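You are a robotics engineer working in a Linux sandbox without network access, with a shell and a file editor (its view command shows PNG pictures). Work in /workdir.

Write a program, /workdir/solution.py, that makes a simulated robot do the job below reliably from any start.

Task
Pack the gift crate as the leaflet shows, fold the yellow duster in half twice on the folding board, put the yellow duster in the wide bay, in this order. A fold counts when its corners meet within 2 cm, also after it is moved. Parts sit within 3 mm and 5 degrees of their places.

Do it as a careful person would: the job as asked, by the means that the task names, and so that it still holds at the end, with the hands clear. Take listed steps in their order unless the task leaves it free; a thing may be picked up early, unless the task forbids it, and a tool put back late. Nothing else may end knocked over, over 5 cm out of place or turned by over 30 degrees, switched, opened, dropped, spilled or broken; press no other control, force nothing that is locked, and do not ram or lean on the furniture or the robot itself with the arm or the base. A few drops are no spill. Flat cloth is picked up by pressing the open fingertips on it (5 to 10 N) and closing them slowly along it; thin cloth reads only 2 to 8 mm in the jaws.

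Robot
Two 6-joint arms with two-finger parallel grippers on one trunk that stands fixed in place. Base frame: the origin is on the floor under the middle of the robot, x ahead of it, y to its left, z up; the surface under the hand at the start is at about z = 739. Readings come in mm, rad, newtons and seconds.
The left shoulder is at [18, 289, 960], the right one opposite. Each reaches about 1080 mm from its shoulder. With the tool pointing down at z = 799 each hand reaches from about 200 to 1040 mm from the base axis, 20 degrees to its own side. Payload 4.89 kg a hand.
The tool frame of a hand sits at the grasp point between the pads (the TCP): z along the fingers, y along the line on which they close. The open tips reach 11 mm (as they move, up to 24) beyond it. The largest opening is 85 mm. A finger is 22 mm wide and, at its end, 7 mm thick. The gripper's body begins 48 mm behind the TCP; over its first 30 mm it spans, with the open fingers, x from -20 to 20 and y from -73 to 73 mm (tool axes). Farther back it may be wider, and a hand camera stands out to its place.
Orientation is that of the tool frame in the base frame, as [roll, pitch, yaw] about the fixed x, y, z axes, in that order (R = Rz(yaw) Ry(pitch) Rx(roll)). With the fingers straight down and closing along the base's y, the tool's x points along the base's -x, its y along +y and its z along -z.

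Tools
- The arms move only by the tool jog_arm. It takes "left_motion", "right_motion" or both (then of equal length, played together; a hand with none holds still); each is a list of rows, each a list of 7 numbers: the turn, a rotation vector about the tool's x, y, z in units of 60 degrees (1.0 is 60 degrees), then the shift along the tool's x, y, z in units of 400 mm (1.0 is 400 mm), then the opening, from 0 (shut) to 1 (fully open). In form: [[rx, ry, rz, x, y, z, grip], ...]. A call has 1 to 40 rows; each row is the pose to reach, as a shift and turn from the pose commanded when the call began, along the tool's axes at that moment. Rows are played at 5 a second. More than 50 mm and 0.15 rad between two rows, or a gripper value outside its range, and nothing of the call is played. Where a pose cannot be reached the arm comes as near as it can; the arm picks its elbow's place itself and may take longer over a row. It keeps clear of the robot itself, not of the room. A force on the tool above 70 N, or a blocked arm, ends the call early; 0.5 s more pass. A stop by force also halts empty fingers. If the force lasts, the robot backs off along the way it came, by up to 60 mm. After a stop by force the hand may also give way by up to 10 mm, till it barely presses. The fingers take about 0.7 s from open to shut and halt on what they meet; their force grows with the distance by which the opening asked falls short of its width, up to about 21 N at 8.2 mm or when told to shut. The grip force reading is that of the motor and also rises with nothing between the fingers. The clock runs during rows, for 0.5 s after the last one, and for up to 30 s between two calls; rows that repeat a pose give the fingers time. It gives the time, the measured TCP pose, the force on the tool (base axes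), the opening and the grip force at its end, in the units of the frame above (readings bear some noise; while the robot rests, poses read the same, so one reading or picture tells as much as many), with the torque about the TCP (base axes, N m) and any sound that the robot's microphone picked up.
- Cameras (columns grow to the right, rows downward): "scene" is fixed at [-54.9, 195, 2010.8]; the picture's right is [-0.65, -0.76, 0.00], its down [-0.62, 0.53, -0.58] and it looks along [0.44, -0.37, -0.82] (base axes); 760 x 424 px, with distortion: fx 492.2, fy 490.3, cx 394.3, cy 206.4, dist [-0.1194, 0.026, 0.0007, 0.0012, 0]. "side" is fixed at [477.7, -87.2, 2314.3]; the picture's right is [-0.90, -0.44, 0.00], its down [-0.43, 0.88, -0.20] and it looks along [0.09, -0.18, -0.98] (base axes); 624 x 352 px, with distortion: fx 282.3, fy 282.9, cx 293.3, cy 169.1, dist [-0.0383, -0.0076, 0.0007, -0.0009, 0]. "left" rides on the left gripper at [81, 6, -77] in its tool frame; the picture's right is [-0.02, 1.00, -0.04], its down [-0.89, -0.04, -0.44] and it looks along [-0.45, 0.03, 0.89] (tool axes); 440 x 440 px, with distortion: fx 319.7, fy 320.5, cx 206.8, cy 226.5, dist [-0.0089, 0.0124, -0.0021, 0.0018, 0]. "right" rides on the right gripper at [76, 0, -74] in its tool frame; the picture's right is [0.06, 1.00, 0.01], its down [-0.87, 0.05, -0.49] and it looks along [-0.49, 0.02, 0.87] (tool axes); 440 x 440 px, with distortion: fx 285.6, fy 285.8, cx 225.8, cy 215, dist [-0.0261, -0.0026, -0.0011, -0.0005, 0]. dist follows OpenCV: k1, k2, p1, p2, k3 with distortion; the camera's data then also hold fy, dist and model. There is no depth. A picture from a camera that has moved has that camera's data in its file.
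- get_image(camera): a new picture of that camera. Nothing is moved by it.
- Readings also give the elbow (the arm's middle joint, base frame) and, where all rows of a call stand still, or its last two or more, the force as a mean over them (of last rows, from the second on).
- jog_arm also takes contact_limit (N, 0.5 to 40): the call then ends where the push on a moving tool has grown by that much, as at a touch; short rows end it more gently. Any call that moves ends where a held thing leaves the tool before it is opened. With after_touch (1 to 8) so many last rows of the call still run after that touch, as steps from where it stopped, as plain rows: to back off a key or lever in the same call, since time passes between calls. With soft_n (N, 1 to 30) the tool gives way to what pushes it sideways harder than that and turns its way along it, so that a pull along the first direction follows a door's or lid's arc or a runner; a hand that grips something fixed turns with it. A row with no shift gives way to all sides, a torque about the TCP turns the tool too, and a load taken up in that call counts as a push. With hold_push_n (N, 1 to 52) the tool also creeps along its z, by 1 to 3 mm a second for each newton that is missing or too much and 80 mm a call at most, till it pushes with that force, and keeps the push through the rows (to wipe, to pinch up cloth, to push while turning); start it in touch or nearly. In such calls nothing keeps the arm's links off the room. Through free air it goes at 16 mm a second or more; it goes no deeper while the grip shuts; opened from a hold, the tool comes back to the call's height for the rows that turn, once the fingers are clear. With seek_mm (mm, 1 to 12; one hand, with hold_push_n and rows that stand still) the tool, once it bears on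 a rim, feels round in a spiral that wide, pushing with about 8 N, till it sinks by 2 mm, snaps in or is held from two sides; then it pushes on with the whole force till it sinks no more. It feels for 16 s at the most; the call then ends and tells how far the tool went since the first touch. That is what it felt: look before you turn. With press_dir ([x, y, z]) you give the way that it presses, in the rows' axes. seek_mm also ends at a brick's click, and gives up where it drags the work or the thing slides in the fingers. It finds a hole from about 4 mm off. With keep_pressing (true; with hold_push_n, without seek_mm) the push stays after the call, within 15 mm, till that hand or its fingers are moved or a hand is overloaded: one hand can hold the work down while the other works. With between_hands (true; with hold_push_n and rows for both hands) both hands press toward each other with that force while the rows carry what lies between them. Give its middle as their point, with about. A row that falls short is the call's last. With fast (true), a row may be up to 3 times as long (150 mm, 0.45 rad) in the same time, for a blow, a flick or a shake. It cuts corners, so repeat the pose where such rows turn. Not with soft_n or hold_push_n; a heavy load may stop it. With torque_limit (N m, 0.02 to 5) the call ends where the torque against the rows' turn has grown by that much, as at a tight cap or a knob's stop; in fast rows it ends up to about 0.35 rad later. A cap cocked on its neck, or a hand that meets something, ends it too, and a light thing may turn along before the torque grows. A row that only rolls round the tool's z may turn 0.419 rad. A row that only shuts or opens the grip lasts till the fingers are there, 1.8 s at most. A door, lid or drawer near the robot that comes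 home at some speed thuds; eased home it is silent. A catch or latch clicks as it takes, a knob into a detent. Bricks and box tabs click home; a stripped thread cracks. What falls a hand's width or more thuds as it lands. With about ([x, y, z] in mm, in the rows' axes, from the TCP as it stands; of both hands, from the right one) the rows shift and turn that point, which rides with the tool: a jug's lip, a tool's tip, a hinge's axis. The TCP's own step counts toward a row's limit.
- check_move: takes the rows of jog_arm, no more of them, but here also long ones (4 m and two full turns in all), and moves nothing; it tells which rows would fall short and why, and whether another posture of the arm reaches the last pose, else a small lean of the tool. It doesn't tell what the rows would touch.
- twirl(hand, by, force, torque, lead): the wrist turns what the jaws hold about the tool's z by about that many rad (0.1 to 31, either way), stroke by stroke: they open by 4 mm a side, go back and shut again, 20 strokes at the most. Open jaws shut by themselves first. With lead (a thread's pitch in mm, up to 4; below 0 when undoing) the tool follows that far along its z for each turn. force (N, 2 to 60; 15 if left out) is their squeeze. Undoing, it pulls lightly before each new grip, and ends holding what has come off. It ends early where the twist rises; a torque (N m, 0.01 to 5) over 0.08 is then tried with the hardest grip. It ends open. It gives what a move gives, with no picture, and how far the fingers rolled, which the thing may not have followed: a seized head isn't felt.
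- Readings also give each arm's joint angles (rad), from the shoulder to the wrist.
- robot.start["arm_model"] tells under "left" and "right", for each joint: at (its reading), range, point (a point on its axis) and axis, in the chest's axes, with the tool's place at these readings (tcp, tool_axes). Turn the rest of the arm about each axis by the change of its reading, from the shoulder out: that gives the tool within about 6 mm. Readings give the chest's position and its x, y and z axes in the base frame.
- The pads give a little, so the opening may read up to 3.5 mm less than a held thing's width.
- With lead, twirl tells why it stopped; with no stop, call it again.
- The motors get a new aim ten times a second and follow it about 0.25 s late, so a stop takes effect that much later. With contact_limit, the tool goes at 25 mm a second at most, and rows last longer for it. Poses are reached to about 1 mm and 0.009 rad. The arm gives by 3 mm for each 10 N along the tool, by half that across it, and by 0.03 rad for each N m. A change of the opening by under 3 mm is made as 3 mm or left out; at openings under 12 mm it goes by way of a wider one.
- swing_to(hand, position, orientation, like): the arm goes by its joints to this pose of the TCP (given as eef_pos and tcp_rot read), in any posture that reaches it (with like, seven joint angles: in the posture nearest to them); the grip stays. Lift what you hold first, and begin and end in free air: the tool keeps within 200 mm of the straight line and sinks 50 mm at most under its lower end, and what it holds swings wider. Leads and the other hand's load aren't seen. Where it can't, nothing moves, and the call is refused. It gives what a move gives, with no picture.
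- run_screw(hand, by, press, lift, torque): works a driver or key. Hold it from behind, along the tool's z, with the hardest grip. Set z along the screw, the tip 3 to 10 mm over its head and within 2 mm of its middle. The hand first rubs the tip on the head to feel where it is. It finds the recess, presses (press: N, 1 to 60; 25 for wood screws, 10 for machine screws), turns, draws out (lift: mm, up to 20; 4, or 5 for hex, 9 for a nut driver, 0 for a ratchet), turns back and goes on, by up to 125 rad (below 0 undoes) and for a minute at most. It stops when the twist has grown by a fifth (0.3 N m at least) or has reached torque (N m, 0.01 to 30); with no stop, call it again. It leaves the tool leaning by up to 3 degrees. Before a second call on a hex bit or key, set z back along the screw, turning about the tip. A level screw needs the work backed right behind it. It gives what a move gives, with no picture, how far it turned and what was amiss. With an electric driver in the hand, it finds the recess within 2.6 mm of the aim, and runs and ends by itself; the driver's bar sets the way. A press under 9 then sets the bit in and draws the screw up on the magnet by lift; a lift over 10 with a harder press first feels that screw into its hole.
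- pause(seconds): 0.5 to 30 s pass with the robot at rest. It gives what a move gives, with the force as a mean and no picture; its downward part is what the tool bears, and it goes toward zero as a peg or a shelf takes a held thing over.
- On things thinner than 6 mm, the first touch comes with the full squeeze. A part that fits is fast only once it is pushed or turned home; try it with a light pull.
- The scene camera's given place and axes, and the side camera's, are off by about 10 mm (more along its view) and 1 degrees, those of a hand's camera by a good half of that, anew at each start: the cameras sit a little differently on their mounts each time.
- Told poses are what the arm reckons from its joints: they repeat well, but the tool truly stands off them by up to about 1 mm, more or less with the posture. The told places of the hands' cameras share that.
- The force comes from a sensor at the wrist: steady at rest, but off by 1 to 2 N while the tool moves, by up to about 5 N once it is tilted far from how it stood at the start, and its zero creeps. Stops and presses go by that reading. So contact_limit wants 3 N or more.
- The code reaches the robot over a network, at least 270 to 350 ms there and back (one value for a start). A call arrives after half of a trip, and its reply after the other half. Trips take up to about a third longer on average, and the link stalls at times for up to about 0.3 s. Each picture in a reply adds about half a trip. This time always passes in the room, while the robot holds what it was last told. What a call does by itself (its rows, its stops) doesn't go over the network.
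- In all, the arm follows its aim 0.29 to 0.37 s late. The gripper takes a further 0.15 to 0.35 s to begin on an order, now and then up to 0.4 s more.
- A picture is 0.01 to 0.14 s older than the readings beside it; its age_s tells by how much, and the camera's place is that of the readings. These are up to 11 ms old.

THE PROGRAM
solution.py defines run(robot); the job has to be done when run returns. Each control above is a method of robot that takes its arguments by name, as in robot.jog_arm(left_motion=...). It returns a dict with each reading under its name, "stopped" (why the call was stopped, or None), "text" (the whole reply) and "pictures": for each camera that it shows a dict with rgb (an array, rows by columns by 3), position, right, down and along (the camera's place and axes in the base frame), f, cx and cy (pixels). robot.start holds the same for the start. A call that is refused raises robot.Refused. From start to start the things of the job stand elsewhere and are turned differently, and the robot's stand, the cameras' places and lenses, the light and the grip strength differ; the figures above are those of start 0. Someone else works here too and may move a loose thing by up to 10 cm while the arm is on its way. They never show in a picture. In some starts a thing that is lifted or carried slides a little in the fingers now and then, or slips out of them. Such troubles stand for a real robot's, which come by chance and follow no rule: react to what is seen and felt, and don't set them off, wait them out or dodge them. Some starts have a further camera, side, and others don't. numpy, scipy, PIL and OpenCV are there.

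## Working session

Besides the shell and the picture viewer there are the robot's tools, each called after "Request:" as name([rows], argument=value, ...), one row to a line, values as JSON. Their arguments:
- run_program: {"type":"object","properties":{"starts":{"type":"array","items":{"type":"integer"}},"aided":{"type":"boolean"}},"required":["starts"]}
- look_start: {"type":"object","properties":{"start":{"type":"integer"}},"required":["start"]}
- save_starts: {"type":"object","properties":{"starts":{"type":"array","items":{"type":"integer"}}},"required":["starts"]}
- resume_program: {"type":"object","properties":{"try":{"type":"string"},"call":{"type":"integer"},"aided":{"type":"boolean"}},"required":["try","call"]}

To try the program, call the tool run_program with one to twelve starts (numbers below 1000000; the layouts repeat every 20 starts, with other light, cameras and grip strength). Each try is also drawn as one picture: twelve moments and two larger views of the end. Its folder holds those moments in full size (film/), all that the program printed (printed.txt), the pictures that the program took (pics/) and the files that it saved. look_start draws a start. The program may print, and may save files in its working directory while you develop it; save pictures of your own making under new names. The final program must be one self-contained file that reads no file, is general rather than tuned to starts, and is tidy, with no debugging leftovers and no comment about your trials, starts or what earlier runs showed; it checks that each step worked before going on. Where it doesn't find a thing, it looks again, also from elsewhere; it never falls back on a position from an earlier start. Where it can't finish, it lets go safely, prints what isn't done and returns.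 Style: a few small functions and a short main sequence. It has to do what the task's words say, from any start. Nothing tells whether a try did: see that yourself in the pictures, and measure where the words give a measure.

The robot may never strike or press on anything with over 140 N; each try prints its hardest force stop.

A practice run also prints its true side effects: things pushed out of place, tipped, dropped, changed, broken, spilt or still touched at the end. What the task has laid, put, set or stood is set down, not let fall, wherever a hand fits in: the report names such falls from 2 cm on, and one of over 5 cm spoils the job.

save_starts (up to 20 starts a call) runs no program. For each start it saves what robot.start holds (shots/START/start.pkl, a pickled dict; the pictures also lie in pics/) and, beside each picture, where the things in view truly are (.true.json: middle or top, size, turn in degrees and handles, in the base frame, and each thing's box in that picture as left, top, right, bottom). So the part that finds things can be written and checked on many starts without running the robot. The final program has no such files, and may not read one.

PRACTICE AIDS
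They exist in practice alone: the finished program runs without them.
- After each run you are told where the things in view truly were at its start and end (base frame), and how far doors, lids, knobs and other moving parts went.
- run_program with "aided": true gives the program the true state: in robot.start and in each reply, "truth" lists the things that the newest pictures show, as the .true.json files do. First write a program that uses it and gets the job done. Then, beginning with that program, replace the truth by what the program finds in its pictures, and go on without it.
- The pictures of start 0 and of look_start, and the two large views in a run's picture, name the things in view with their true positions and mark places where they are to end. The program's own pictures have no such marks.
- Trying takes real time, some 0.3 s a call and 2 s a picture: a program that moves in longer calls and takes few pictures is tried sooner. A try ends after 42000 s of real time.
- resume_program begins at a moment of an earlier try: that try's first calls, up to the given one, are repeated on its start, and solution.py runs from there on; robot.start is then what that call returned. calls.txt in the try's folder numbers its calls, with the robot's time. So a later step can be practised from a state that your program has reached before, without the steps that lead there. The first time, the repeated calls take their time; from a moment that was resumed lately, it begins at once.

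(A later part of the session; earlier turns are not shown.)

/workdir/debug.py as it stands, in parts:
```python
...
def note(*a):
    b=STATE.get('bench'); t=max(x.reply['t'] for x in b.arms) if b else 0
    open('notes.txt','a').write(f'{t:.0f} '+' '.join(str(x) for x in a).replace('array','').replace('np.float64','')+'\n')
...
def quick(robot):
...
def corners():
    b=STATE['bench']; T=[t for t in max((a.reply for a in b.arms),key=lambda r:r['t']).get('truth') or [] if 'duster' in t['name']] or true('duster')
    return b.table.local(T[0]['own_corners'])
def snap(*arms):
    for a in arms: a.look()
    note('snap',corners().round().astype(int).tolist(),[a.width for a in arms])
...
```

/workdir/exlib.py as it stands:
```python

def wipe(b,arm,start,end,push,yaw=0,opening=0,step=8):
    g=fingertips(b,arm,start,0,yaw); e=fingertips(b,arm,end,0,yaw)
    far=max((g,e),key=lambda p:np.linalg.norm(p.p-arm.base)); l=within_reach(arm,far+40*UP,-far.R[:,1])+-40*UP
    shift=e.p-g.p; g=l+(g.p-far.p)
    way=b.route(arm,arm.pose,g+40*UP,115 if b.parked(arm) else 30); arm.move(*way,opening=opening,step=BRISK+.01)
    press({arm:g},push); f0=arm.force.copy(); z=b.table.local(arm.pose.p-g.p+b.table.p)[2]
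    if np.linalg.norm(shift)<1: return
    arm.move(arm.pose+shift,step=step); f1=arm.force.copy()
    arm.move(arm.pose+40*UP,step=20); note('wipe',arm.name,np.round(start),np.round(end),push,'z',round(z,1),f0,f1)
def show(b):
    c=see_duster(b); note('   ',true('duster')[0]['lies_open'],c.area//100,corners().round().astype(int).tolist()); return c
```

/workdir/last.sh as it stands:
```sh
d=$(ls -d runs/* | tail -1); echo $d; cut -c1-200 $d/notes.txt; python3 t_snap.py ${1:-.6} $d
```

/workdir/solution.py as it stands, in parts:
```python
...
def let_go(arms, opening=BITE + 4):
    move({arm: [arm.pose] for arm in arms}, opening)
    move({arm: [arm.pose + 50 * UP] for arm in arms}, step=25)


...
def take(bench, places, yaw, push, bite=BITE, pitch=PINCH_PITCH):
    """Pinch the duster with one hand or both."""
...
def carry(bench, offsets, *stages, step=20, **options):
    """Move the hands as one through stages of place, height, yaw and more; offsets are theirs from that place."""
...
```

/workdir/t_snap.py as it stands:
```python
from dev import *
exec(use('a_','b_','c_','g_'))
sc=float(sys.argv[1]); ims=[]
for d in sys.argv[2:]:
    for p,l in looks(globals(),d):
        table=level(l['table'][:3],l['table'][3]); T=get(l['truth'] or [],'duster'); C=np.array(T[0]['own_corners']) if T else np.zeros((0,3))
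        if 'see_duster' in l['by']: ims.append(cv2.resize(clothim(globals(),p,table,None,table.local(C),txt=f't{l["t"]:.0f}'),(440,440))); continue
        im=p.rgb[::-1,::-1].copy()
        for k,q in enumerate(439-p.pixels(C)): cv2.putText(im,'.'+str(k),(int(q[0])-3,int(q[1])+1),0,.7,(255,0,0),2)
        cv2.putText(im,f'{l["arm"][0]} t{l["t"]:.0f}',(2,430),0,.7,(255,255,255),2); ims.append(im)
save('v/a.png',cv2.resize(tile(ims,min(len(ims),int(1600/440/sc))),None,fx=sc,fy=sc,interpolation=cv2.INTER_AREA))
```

Request:
resume_program(try="020_start13", call=52, aided=true)

```text
start 13: the program ran to its end; ended at 188 s after 48 calls; force stops 0; side effects: none; picture: runs/025_start13/film.png
truly, at the start (base frame, mm): long pale divider middle [829.0, 63.0, 772.0], turned -77.0 degrees; short dark divider middle [761.0, 48.0, 772.0], turned -77.0 degrees; long pale divider middle [727.0, 40.0, 772.0], turned 103.0 degrees; short dark divider middle [795.0, 56.0, 772.0], turned -77.0 degrees; name board middle [863.0, 71.0, 772.0], turned 103.0 degrees; feed bottle middle [584.0, -3.0, 792.0], turned 75.0 degrees; twine spool middle [658.0, -40.0, 780.0], turned 153.0 degrees; oil bottle middle [597.0, -100.0, 792.0], turned 27.0 degrees; seedling pot middle [533.0, -33.0, 779.0], turned -76.0 degrees; wax jar middle [559.0, 80.0, 779.0], turned -110.0 degrees; seedling pot middle [660.0, 96.0, 779.0], turned 20.0 degrees; yellow duster middle [571.0, 527.0, 769.0], its own corners [[622.0, 634.0, 770.0], [665.0, 566.0, 757.0], [501.0, 420.0, 753.0], [473.0, 575.0, 753.0]], 37% lying open; wide bay top [562.0, 227.0, 753.0], turned -79.0 degrees; gift crate middle [621.0, 238.0, 771.0], turned -79.0 degrees
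truly, at the end (base frame, mm): long pale divider middle [829.0, 63.0, 772.0], turned -77.0 degrees; short dark divider middle [761.0, 48.0, 772.0], turned -77.0 degrees; long pale divider middle [727.0, 40.0, 772.0], turned 103.0 degrees; short dark divider middle [795.0, 56.0, 772.0], turned -77.0 degrees; name board middle [863.0, 71.0, 772.0], turned 103.0 degrees; feed bottle middle [584.0, -3.0, 792.0], turned 75.0 degrees; twine spool middle [658.0, -40.0, 780.0], turned 153.0 degrees; oil bottle middle [597.0, -100.0, 792.0], turned 27.0 degrees; seedling pot middle [533.0, -33.0, 779.0], turned -76.0 degrees; wax jar middle [559.0, 80.0, 779.0], turned -110.0 degrees; seedling pot middle [660.0, 96.0, 779.0], turned 20.0 degrees; yellow duster middle [550.0, 508.0, 757.0], its own corners [[597.0, 675.0, 753.0], [726.0, 452.0, 753.0], [517.0, 480.0, 753.0], [379.0, 546.0, 748.0]], 80% lying open; folding board top [583.0, 531.0, 752.0], turned -77.0 degrees; wide bay top [562.0, 227.0, 753.0], turned -79.0 degrees; gift crate middle [621.0, 238.0, 771.0], turned -79.0 degrees
```

```bash
cd /workdir && sh last.sh .72
```

```text
runs/025_start13
115 take 10 [(-92, -40, 1.5)]
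116 snap [[96, 111, 6], [97, -127, 6], [-95, -20, 8], [-142, 101, 6]] [85.1]
118 snap [[64, 83, 6], [37, -152, 6], [-66, -51, 32], [-169, 34, 5]] [85.1]
120 snap [[64, 83, 6], [36, -153, 6], [-49, -33, 6], [-170, 32, 5]] [85.1]
122 snap [[65, 82, 6], [26, -156, 6], [-47, -28, 7], [-167, 20, 6]] [85.1]
124 snap [[65, 83, 6], [14, -155, 6], [-42, -26, 7], [-165, 11, 6]] [85.1]
134     0.48 346 [[67, 85, 6], [17, -157, 6], [-43, -28, 7], [-164, 12, 6]]
148 wipe left [-31. -16.] [-123 -113] 5 z 3.4 [-0.9  0.8  6. ] [1.2 1.6 7.5]
150     0.43 269 [[-23, -12, 6], [-30, -202, 1], [-135, -128, 7], [-216, -83, -46]]
166 wipe left [-145.  -95.] [-123  113] 5 z 2.9 [ 0.  -0.2  5.1] [ 0.4 -0.7 -0.8]
168     0.51 323 [[10, 137, 6], [-101, -88, 6], [-141, 56, 8], [-218, 123, -30]]
185 wipe left [-113.  -76.] [ 103 -113] 5 z 2.7 [ 0.5 -0.7  4.2] [-1.3  0.5  6.2]
187     0.8 581 [[46, 137, 6], [122, -109, 6], [-76, -35, 6], [-195, 61, 1]]
```

View /workdir/v/a.png

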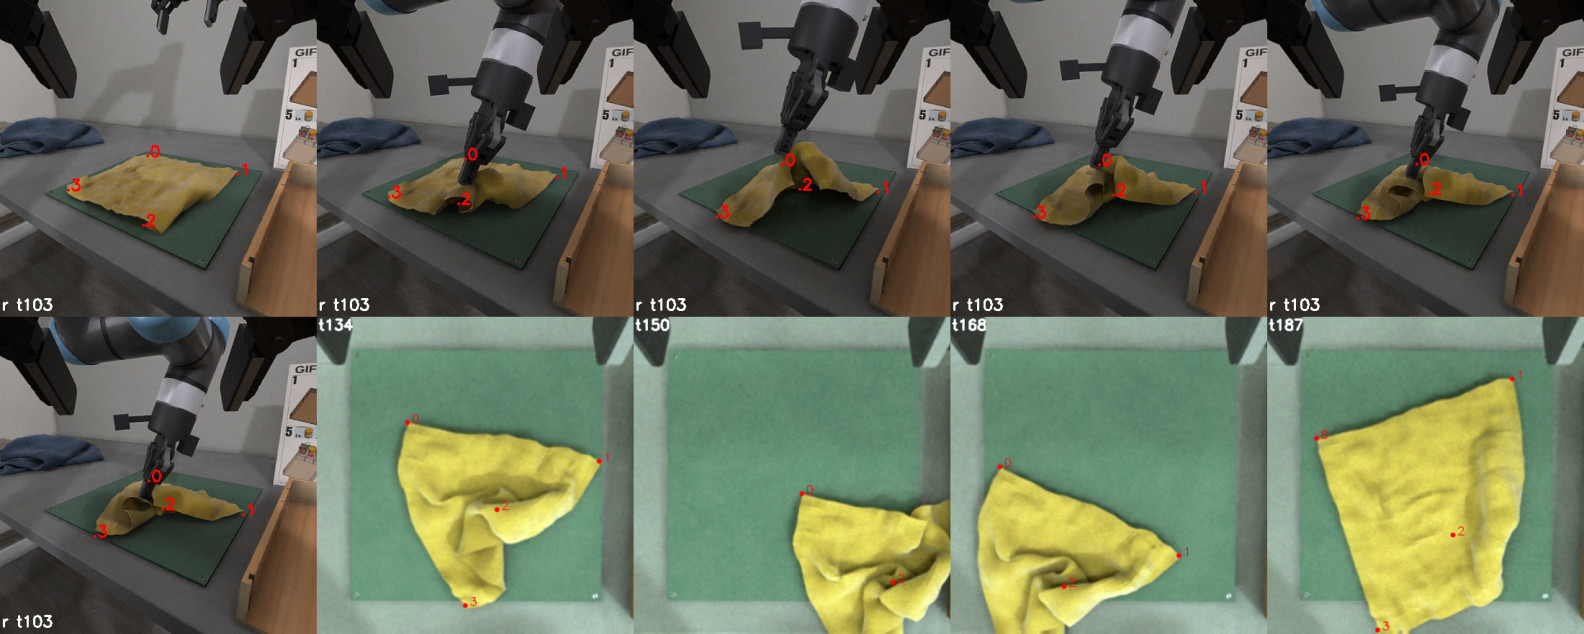

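```bash
cd /workdir
cat > ex10.py <<'E'

def C(t): note(t,corners().round().astype(int).tolist())
def run(robot):
    b=quick(robot); L,R=b.arms; s=STATE['s']; A=np.array
    far,near=A([98.,4]),A([-127.,9]); middle=(far+near)/2; half=112; yaw=0
    take(b,{L:far,R:near},0,12,40)
    H={a:[a.side*half,0] for a in b.arms}
    carry(b,H,(middle,60,0)); C('60'); carry(b,H,(middle,150,0)); C('150'); snap(L,R)
    carry(b,H,([10,0],150,90,0,0)); C('turned'); snap(L,R)
    for st in (([0,0],115,90,0,0),([-45,0],85,90,0,0),([-100,0],42,90,0,0),([-145,0],5,90,0,0)):
        carry(b,H,st,step=15); C(st[1])
    snap(L,R); let_go(b.arms,16); c=show(b)
    p=A([-45.,0]); take(b,{L:p},0,8,42)
    carry(b,{L:[0,0]},(p+[-30,0],110,0),([60,0],200,0),([40,0],170,0),([-60,0],70,0),([-135,0],10,0)); let_go([L],30); show(b)
E
cat src/*.py debug.py exlib.py ex10.py > solution.py
```

```text
(no output)
```

Request:
resume_program(try="020_start13", call=52, aided=true)

```text
start 13: the program crashed; ended at 100 s after 2 calls; force stops 0; side effects: none; picture: runs/026_start13/film.png
truly, at the start (base frame, mm): long pale divider middle [829.0, 63.0, 772.0], turned -77.0 degrees; short dark divider middle [761.0, 48.0, 772.0], turned -77.0 degrees; long pale divider middle [727.0, 40.0, 772.0], turned 103.0 degrees; short dark divider middle [795.0, 56.0, 772.0], turned -77.0 degrees; name board middle [863.0, 71.0, 772.0], turned 103.0 degrees; feed bottle middle [584.0, -3.0, 792.0], turned 75.0 degrees; twine spool middle [658.0, -40.0, 780.0], turned 153.0 degrees; oil bottle middle [597.0, -100.0, 792.0], turned 27.0 degrees; seedling pot middle [533.0, -33.0, 779.0], turned -76.0 degrees; wax jar middle [559.0, 80.0, 779.0], turned -110.0 degrees; seedling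 pot middle [660.0, 96.0, 779.0], turned 20.0 degrees; yellow duster middle [571.0, 527.0, 769.0], its own corners [[622.0, 634.0, 770.0], [665.0, 566.0, 757.0], [501.0, 420.0, 753.0], [473.0, 575.0, 753.0]], 37% lying open; wide bay top [562.0, 227.0, 753.0], turned -79.0 degrees; gift crate middle [621.0, 238.0, 771.0], turned -79.0 degrees
truly, at the end (base frame, mm): long pale divider middle [829.0, 63.0, 772.0], turned -77.0 degrees; short dark divider middle [761.0, 48.0, 772.0], turned -77.0 degrees; long pale divider middle [727.0, 40.0, 772.0], turned 103.0 degrees; short dark divider middle [795.0, 56.0, 772.0], turned -77.0 degrees; name board middle [863.0, 71.0, 772.0], turned 103.0 degrees; feed bottle middle [584.0, -3.0, 792.0], turned 75.0 degrees; twine spool middle [658.0, -40.0, 780.0], turned 153.0 degrees; oil bottle middle [597.0, -100.0, 792.0], turned 27.0 degrees; seedling pot middle [533.0, -33.0, 779.0], turned -76.0 degrees; wax jar middle [559.0, 80.0, 779.0], turned -110.0 degrees; seedling pot middle [660.0, 96.0, 779.0], turned 20.0 degrees; yellow duster middle [565.0, 533.0, 756.0], its own corners [[666.0, 680.0, 753.0], [721.0, 441.0, 753.0], [461.0, 444.0, 753.0], [428.0, 630.0, 753.0]], 87% lying open; folding board top [583.0, 531.0, 752.0], turned -77.0 degrees; wide bay top [562.0, 227.0, 753.0], turned -79.0 degrees; gift crate middle [621.0, 238.0, 771.0], turned -79.0 degrees
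Traceback (most recent call last):
  File "solution.py", line 912, in run
    take(b,{L:far,R:near},0,12,40)
    ~~~~^^^^^^^^^^^^^^^^^^^^^^^^^^
  File "solution.py", line 731, in take
    grips = {arm: within_reach(arm, pose + 40 * UP, -pose.R[:, 1]) + -40 * UP for arm, pose in grips.items()}
                  ~~~~~~~~~~~~^^^^^^^^^^^^^^^^^^^^^^^^^^^^^^^^^^^^
  File "solution.py", line 725, in within_reach
    raise Failed(f"the duster lies out of the {arm.name} hand's reach")
<run_path>.Failed: the duster lies out of the right hand's reach
```

```bash
cd /workdir && sh last.sh .72
```

```text
runs/026_start13
cut: runs/026_start13/notes.txt: No such file or directory
Traceback (most recent call last):
  File "/workdir/t_snap.py", line 5, in <module>
    for p,l in looks(globals(),d):
               ~~~~~^^^^^^^^^^^^^
  File "/workdir/dev.py", line 45, in looks
    J=json.load(open(d+'/log.json')); fs=[f for f in sorted(glob.glob(d+'/pics/*.png'),key=lambda f:int(f.split('/')[-1].split('_')[0])) if '/000_' not in f and f.split('_')[-1] in('left.png','right.png')][-len(J['looks']):]
                ~~~~^^^^^^^^^^^^^^^
FileNotFoundError: [Errno 2] No such file or directory: 'runs/026_start13/log.json'
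```

View /workdir/v/a.png

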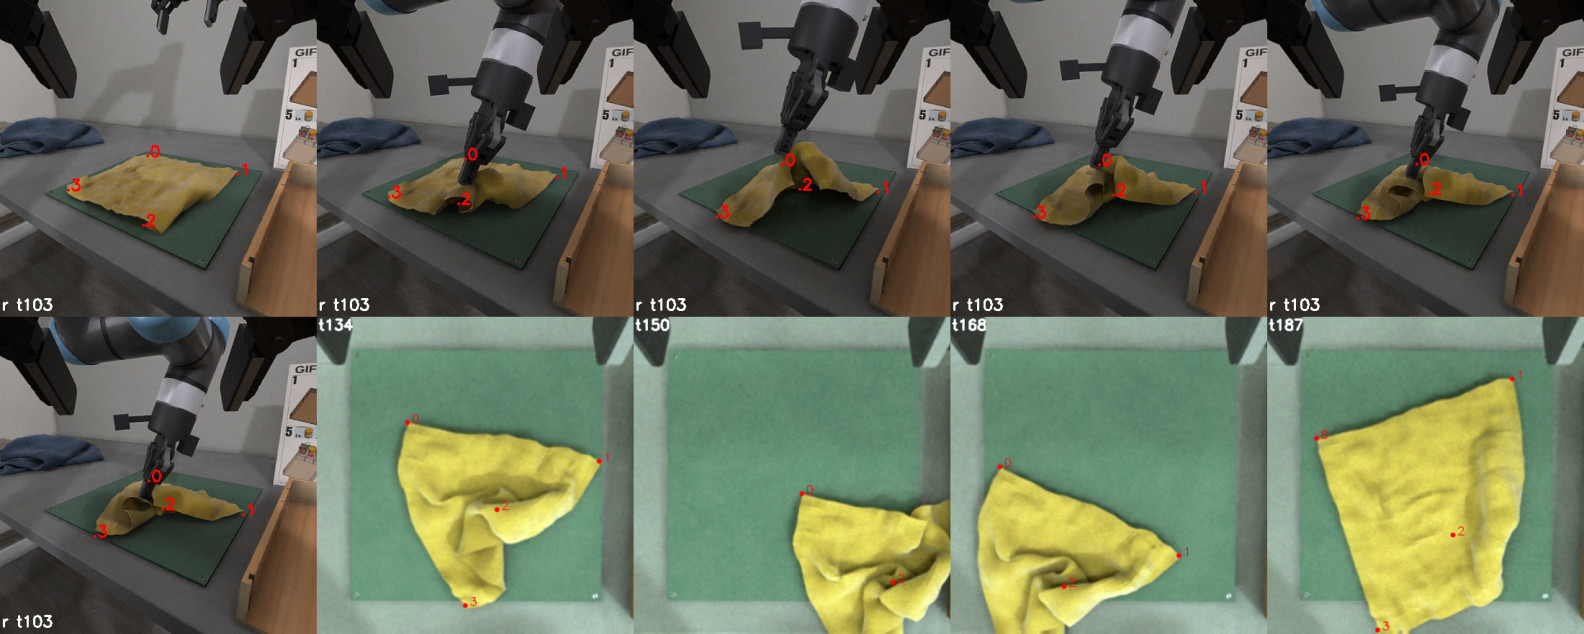

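```bash
cd /workdir && sed -i 's/far,near=A(\[98.,4\]),A(\[-127.,9\])/far,near=A([79.,0]),A([-138.,-57])/; s/take(b,{L:far,R:near},0,12,40)/take(b,{L:far,R:near},15,12,40)/; s/(middle,60,0)/(middle,60,15)/; s/(middle,150,0)/(middle,150,15)/' ex10.py
cat src/*.py debug.py exlib.py ex10.py > solution.py
```

```text
(no output)
```

Request:
resume_program(try="020_start13", call=60, aided=true)

```text
start 13: the program ran to its end; ended at 184 s after 36 calls; force stops 0; side effects: none; picture: runs/027_start13/film.png
truly, at the start (base frame, mm): long pale divider middle [829.0, 63.0, 772.0], turned -77.0 degrees; short dark divider middle [761.0, 48.0, 772.0], turned -77.0 degrees; long pale divider middle [727.0, 40.0, 772.0], turned 103.0 degrees; short dark divider middle [795.0, 56.0, 772.0], turned -77.0 degrees; name board middle [863.0, 71.0, 772.0], turned 103.0 degrees; feed bottle middle [584.0, -3.0, 792.0], turned 75.0 degrees; twine spool middle [658.0, -40.0, 780.0], turned 153.0 degrees; oil bottle middle [597.0, -100.0, 792.0], turned 27.0 degrees; seedling pot middle [533.0, -33.0, 779.0], turned -76.0 degrees; wax jar middle [559.0, 80.0, 779.0], turned -110.0 degrees; seedling pot middle [660.0, 96.0, 779.0], turned 20.0 degrees; yellow duster middle [571.0, 527.0, 769.0], its own corners [[622.0, 634.0, 770.0], [665.0, 566.0, 757.0], [501.0, 420.0, 753.0], [473.0, 575.0, 753.0]], 37% lying open; wide bay top [562.0, 227.0, 753.0], turned -79.0 degrees; gift crate middle [621.0, 238.0, 771.0], turned -79.0 degrees
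truly, at the end (base frame, mm): long pale divider middle [829.0, 63.0, 772.0], turned -77.0 degrees; short dark divider middle [761.0, 48.0, 772.0], turned -77.0 degrees; long pale divider middle [727.0, 40.0, 772.0], turned 103.0 degrees; short dark divider middle [795.0, 56.0, 772.0], turned -77.0 degrees; name board middle [863.0, 71.0, 772.0], turned 103.0 degrees; feed bottle middle [584.0, -3.0, 792.0], turned 75.0 degrees; twine spool middle [658.0, -40.0, 780.0], turned 153.0 degrees; oil bottle middle [597.0, -100.0, 792.0], turned 27.0 degrees; seedling pot middle [533.0, -33.0, 779.0], turned -76.0 degrees; wax jar middle [559.0, 80.0, 779.0], turned -110.0 degrees; seedling pot middle [660.0, 96.0, 779.0], turned 20.0 degrees; yellow duster middle [458.0, 508.0, 762.0], its own corners [[521.0, 496.0, 770.0], [507.0, 541.0, 757.0], [542.0, 425.0, 753.0], [533.0, 452.0, 754.0]], 26% lying open; folding board top [583.0, 531.0, 752.0], turned -77.0 degrees; wide bay top [562.0, 227.0, 753.0], turned -79.0 degrees; gift crate middle [621.0, 238.0, 771.0], turned -79.0 degrees
```

```bash
cd /workdir && sh last.sh .72
```

```text
runs/027_start13
130 take 12 [(79, 0, 2.0), (-138, -57, 2.0)]
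132 60 [[82, 76, 6], [112, -76, 6], [-142, -96, 6], [-160, 12, 6]]
133 150 [[101, 15, 58], [84, 11, 42], [-169, -64, 51], [-138, -57, 47]]
133 snap [[101, 15, 58], [84, 11, 42], [-169, -64, 51], [-138, -57, 47]] [2.0, 2.0]
137 turned [[1, 134, 57], [37, 126, 47], [5, -135, 55], [9, -105, 49]]
137 snap [[1, 134, 57], [37, 126, 47], [5, -135, 55], [9, -105, 49]] [2.0, 2.0]
140 115 [[8, 135, 16], [10, 125, 15], [4, -138, 21], [6, -117, 8]]
142 85 [[-5, 130, 6], [-3, 126, 6], [-14, -137, 6], [-4, -117, 6]]
144 42 [[-13, 126, 7], [-2, 126, 6], [-9, -140, 6], [-21, -127, 6]]
146 5 [[-54, 130, 6], [-45, 130, 6], [-36, -136, 6], [-58, -130, 6]]
146 snap [[-54, 130, 6], [-45, 130, 6], [-36, -136, 6], [-58, -130, 6]] [2.0, 2.0]
158     0.49 351 [[-47, 116, 6], [-36, 114, 6], [-40, -150, 6], [-57, -140, 6]]
171 take 8 [(-45, 0, 3.3)]
183     0.26 181 [[-68, -20, 23], [-72, 27, 10], [-64, -94, 6], [-66, -66, 7]]
```

View /workdir/v/a.png

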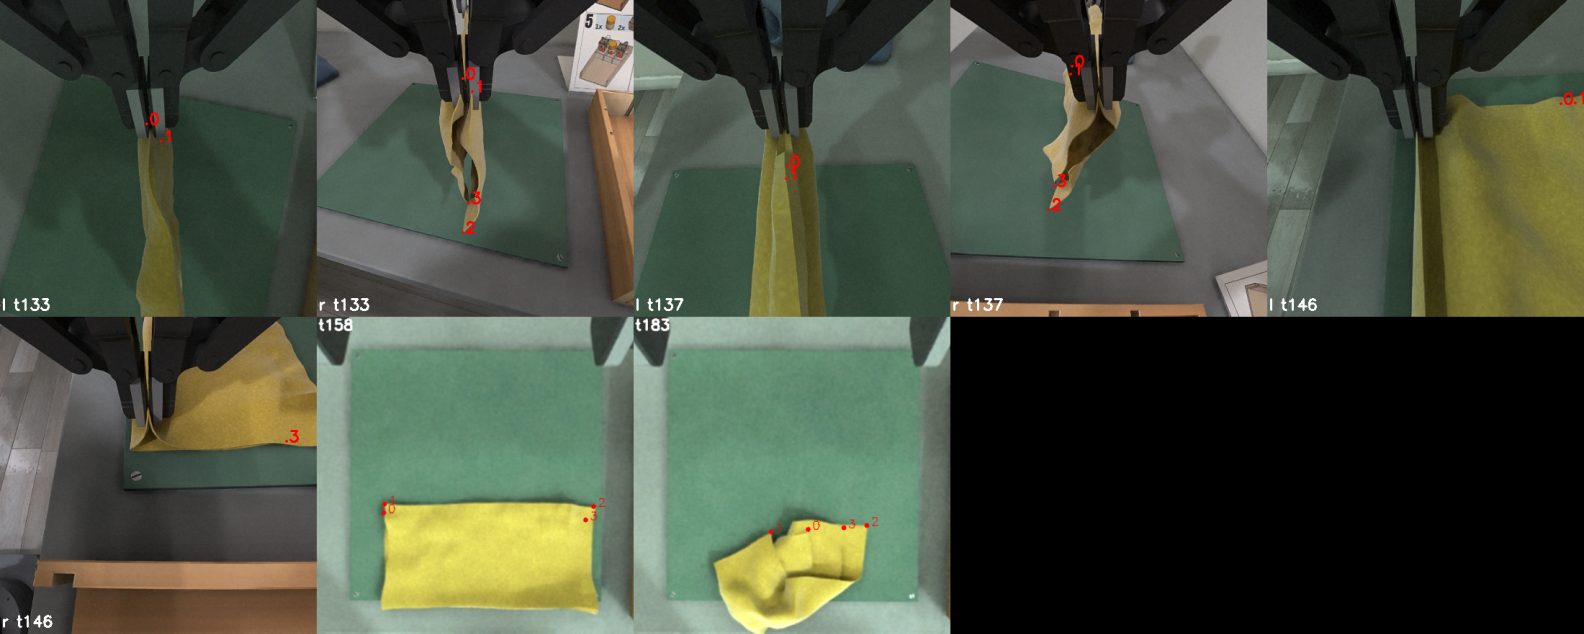

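```bash
cd /workdir
for d in 009 010 011 012 013 014; do echo == $d; cut -c1-170 runs/$d*/notes.txt 2>/dev/null | head -24 || true; done; grep get_image runs/027*/calls.txt | tail -4
```

```text
== 009
143 [[112.0, 83.0], [-136.0, 82.0], [-133.0, -170.0], [126.0, -149.0]] [[115.0, 86.0], [120.0, -153.0], [-135.0, -170.0], [-128.0, 80.0]]
155 press [(0.0, (2.8)), (0.0, (0.5))]
157 press [((1.0), (4.5)), ((1.7), (0.7))]
158 press [((1.6), (4.9)), ((3.3), (3.3))]
160 !! right None [ 1.53 -0.09  4.02] pinch take_corners
160 press [((2.0), (7.0)), ((4.2), (3.7))]
161 !! right None [1.53 0.11 4.7 ] pinch take_corners
161 press [((1.9), (6.7)), ((5.0), (4.9))]
171 !! right None [1.63 0.01 4.  ] take_corners run
173 pinch [0.0, 1.3]
173 snap [[113, 95, 5], [118, -145, 5], [-138, -156, 9], [-139, 77, 18]] [0.0, 1.3]
176 snap [[100, 93, 5], [90, -151, 5], [-165, -118, 11], [-156, 44, 5]] [0.0]
178 !! right None [ 1.73 -3.32 -3.78] through run
178 snap [[70, 78, 5], [-18, -141, 5], [-194, 15, 75], [-147, -11, 37]] [0.0, 1.3]
182 !! right None [ 1.68 -3.62 -3.28] through run
182 snap [[70, 78, 5], [-18, -141, 5], [-208, -65, 36], [-130, -18, 5]] [0.0]
184 !! right None [ 1.75 -3.48 -3.58] through run
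184 snap [[69, 78, 5], [-18, -141, 5], [-218, -62, 4], [-125, -20, 5]] [0.0]
187 !! right None [ 1.09 -3.1  -2.28] through run
187 snap [[52, 78, 5], [-18, -141, 5], [-215, -82, -1], [-155, -24, 5]] [0.0]
191 !! right None [ 1.29 -3.2  -3.58] let_go run
191 snap [[54, 78, 5], [-18, -141, 5], [-217, -76, -1], [-161, -19, 5]] [22.1]
197 snap [[54, 78, 5], [-18, -141, 5], [-217, -76, -1], [-161, -19, 5]] []
== 010
164 trial 0 20 4 w 0.0 0.0 F [-0.5 -0.5  5.6] z 5.7 ends [-2.  0.] after [-3.  1.] 18
185 trial 1 20 8 w 0.0 0.0 F [ 0.4 -0.2  3. ] z 5.7 ends [  3. -10.] after [  2. -12.] 20
199 !! left None [-1.4  -0.21 -6.  ] move run
204 trial 2 20 14 w 0.0 0.0 F [-3.7 -0.8 17.8] z 5.9 ends [13. -5.] after [-1. -3.] 20
220 trial 3 30 4 w 7.7 1.9 F [-0.1  0.   3.4] z 6.4 ends [  4. -24.] after [ -1. -22.] 16
237 trial 0 30 8 w 1.3 1.3 F [ 0.  -0.2  8.1] z 5.9 ends [ 18. -17.] after [ 6. -7.] 17
251 !! left None [-0.74  0.46 -6.2 ] move run
258 trial 1 30 14 w 1.6 1.6 F [-1.3  0.1 14.3] z 6.0 ends [ 13. -18.] after [ 1. -4.] 21
282 trial 2 42 4 w 3.2 1.9 F [0.1 0.2 4.4] z 6.8 ends [ 14. -22.] after [14. -1.] 24
304 trial 3 42 8 w 1.9 1.9 F [-1.5 -0.1  8.6] z 6.2 ends [ 30. -12.] after [ 8. -9.] 22
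314 !! left None [-1.25 -0.64 -5.1 ] move run
326 trial 0 42 14 w 3.5 1.9 F [ 1.5  0.6 12.8] z 6.2 ends [ 20. -23.] after [  0. -15.] 22
345 trial 1 20 4 w 0.0 0.0 F [-0.2  0.8  3.2] z 5.6 ends [ 4. -1.] after [-4. -3.] 19
367 trial 2 20 8 w 0.0 0.0 F [-11.5  -3.8  45.6] z 5.6 ends [-0.  0.] after [-0.  2.] 22
381 !! left stopped in row 2 (left hand): the held thing left the tool; the commanded pose is now the measured one [-1.11  0.02 -5.6 ] move run
386 trial 3 20 14 w 0.0 0.0 F [-1.7  0.8 12.8] z 5.8 ends [3. 1.] after [2. 2.] 19
403 trial 0 30 4 w 1.6 1.6 F [0.1 0.1 3.3] z 6.1 ends [14. -8.] after [ 1. -9.] 17
419 !! left None [-0.18  0.28  4.4 ] move run
424 trial 1 30 8 w 7.2 1.6 F [1.8 0.2 7.4] z 6.2 ends [  4. -34.] after [  6. -14.] 21
438 !! left None [-1.5   0.04 -4.4 ] move run
444 trial 2 30 14 w 1.6 1.6 F [-5.8 -0.6 32.4] z 6.1 ends [ 24. -13.] after [ 3. -7.] 20
466 trial 3 42 4 w 1.6 1.6 F [-0.2  0.7  3.9] z 6.1 ends [ 29. -19.] after [ 7. -9.] 22
490 trial 0 42 8 w 1.9 1.9 F [-1.6  0.  10.1] z 6.0 ends [ 20. -16.] after [  2. -13.] 24
502 !! left None [-1.3  -0.42 -6.  ] move run
== 011
143 [[112.0, 83.0], [-135.0, 83.0], [-134.0, -170.0], [122.0, -155.0]] [[115.0, 86.0], [120.0, -153.0], [-135.0, -170.0], [-128.0, 80.0]]
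160 press 3 [(([ 0.27, -0.39, -0.2 ]), (9.2)), (([ 0.09,  0.4 , -1.88]), (9.6))]
170 pinch [1.9, 1.9] [([ 0.6, -0.6,  8.9]), ([-0.4,  1.8,  8.7])]
170 snap [[119, 76, 5], [120, -139, 5], [-134, -158, 11], [-136, 62, 21]] [1.9, 1.9]
173 snap [[117, 41, 5], [118, -104, 5], [-134, -126, 9], [-139, 25, 5]] [1.9]
176 snap [[116, 13, 40], [111, 16, 50], [-143, -6, 42], [-135, 17, 46]] [1.9, 1.9]
180 snap [[118, -7, 5], [114, -15, 15], [-141, -28, 5], [-118, 10, 7]] [1.9]
183 snap [[116, 9, 5], [117, -18, 9], [-140, -27, 5], [-137, -16, 13]] [1.9]
185 snap [[119, -6, 11], [115, -21, 13], [-140, -29, 5], [-134, -21, 15]] [1.9]
189 snap [[120, -5, 12], [114, -20, 14], [-140, -28, 5], [-135, -19, 16]] [22.1]
196 snap [[120, -5, 12], [114, -20, 14], [-140, -28, 5], [-135, -19, 16]] []
== 012
214 press 1 [(([-0.41,  0.13, -1.  ]), (10.5))]
219 pinch [1.6] [([0.8, 0.9, 5.7])]
219 snap [[96, 2, 8], [106, -17, 14], [-135, -31, 5], [-120, -22, 16]] [1.6, 85.1]
222 snap [[39, 11, 5], [103, -22, 19], [-135, -31, 5], [-67, -4, 11]] [85.1]
225 snap [[42, -6, 45], [104, -71, 15], [-30, -130, 5], [10, -20, 41]] [1.6, 85.1]
228 snap [[33, -11, 5], [101, -75, 19], [-31, -131, 5], [-9, -24, 5]] [85.1]
232 snap [[33, -11, 5], [98, -83, 19], [-31, -131, 5], [-5, -22, 5]] [85.1]
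234 snap [[1, -9, 7], [67, -117, 16], [-32, -136, 5], [-1, -31, 5]] [85.1]
238 snap [[1, -8, 7], [66, -116, 17], [-32, -136, 5], [0, -31, 6]] [85.1]
244 snap [[1, -8, 7], [66, -116, 17], [-32, -136, 5], [0, -31, 6]] []
== 013
222 !! left None [-0.78 -0.3  -9.29] pinch run
228 (0.5, 16, 44, 25, 0) w 2.4 [([ 2.9,  0.5, 10.6])] top [-26.  21.] bottom [-20.  19.] after [-8. -8.  2. -0.]
243 (0.3, 16, 44, 4, 0) w 1.9 [([-1. , -0.2,  5.2])] top [-36.  16.] bottom [-5.  1.] after [-1.  2.  1. 16.]
264 (0.7, 16, 70, 12, 0) w 3.2 [([-6.3, -1.6, 30.6])] top [-11.  31.] bottom [-11.  32.] after [-12. -10.  13.   5.]
277 !! left None [-1.8  -0.6  -7.08] pinch run
287 !! left None [ 1.44 -0.07 10.51] run <module>
296 !! left stopped in row 1 (left hand): the held thing left the tool; the commanded pose is now the measured one [-0.73 -0.06 -2.5 ] move run
296 (0.5, 16, 70, 30, 0) w 3.5 [([-2.6, -2.7, 33.5])] top [-51.  42.] bottom [-43.  44.] after [-25. -25.  19.  13.]
314 (0.3, 6, 44, 12, 0) w 1.6 [([ 0.7,  0.8, 11.2])] top [-20.  -3.] bottom [-16.   0.] after [ 9.  5.  0. -2.]
341 !! left stopped in row 1 (left hand): the held thing left the tool; the commanded pose is now the measured one [-0.36 -0.04 -3.7 ] move run
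341 (0.7, 60, 70, 25, 0) w 2.9 [([ 4.2,  0.5, 27.9])] top [-35.  22.] bottom [-28.  32.] after [-15.  -8.   4.   8.]
359 (0.4, 14, 50, 12, 25) w 1.9 [([ 4.4, -0.6, 16. ])] top [-35.   1.] bottom [-26.   1.] after [-2. -1.  1.  2.]
376 (0.5, 105, 44, 12, 0) w 2.4 [([-0.3,  1.3, 10.1])] top [-20.  -2.] bottom [-2. -2.] after [-9.  7. -6. -5.]
379 snap [[56, 25, 5], [76, 6, 13], [-107, -1, 5], [-100, 2, 13]] []
== 014
217 press 2 [(([ 1.87, -0.18, -0.6 ]), (27.1))]
223 !! left None [-2.73 -0.51 -9.6 ] pinch run
223 pinch [2.4] [([ 3.1,  1.7, 28. ])]
223 snap [[85, -3, 10], [82, -19, 14], [-128, -25, 5], [-114, -14, 17]] [2.4, 85.1]
226 snap [[52, 2, 5], [38, -18, 19], [-96, -20, 5], [-73, -6, 6]] [85.1]
229 snap [[72, -3, 70], [56, -25, 64], [31, -19, 22], [29, -6, 50]] [2.4, 85.1]
232 snap [[46, -3, 23], [43, -26, 21], [7, -17, 5], [-7, -10, 5]] [2.4]
235 snap [[25, 1, 5], [26, -22, 9], [-1, -19, 5], [-6, -9, 5]] [2.4]
238 snap [[-18, 1, 6], [-16, -20, 14], [-36, -17, 6], [-35, -9, 5]] [2.4, 85.1]
242 snap [[-11, 3, 5], [-10, -20, 12], [-34, -16, 6], [-34, -8, 5]] [85.1]
248 snap [[-11, 3, 5], [-10, -20, 12], [-34, -16, 6], [-34, -8, 5]] []
80 145.7 s get_image
81 146.2 s get_image
86 157.9 s get_image
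96 183.6 s get_image
```

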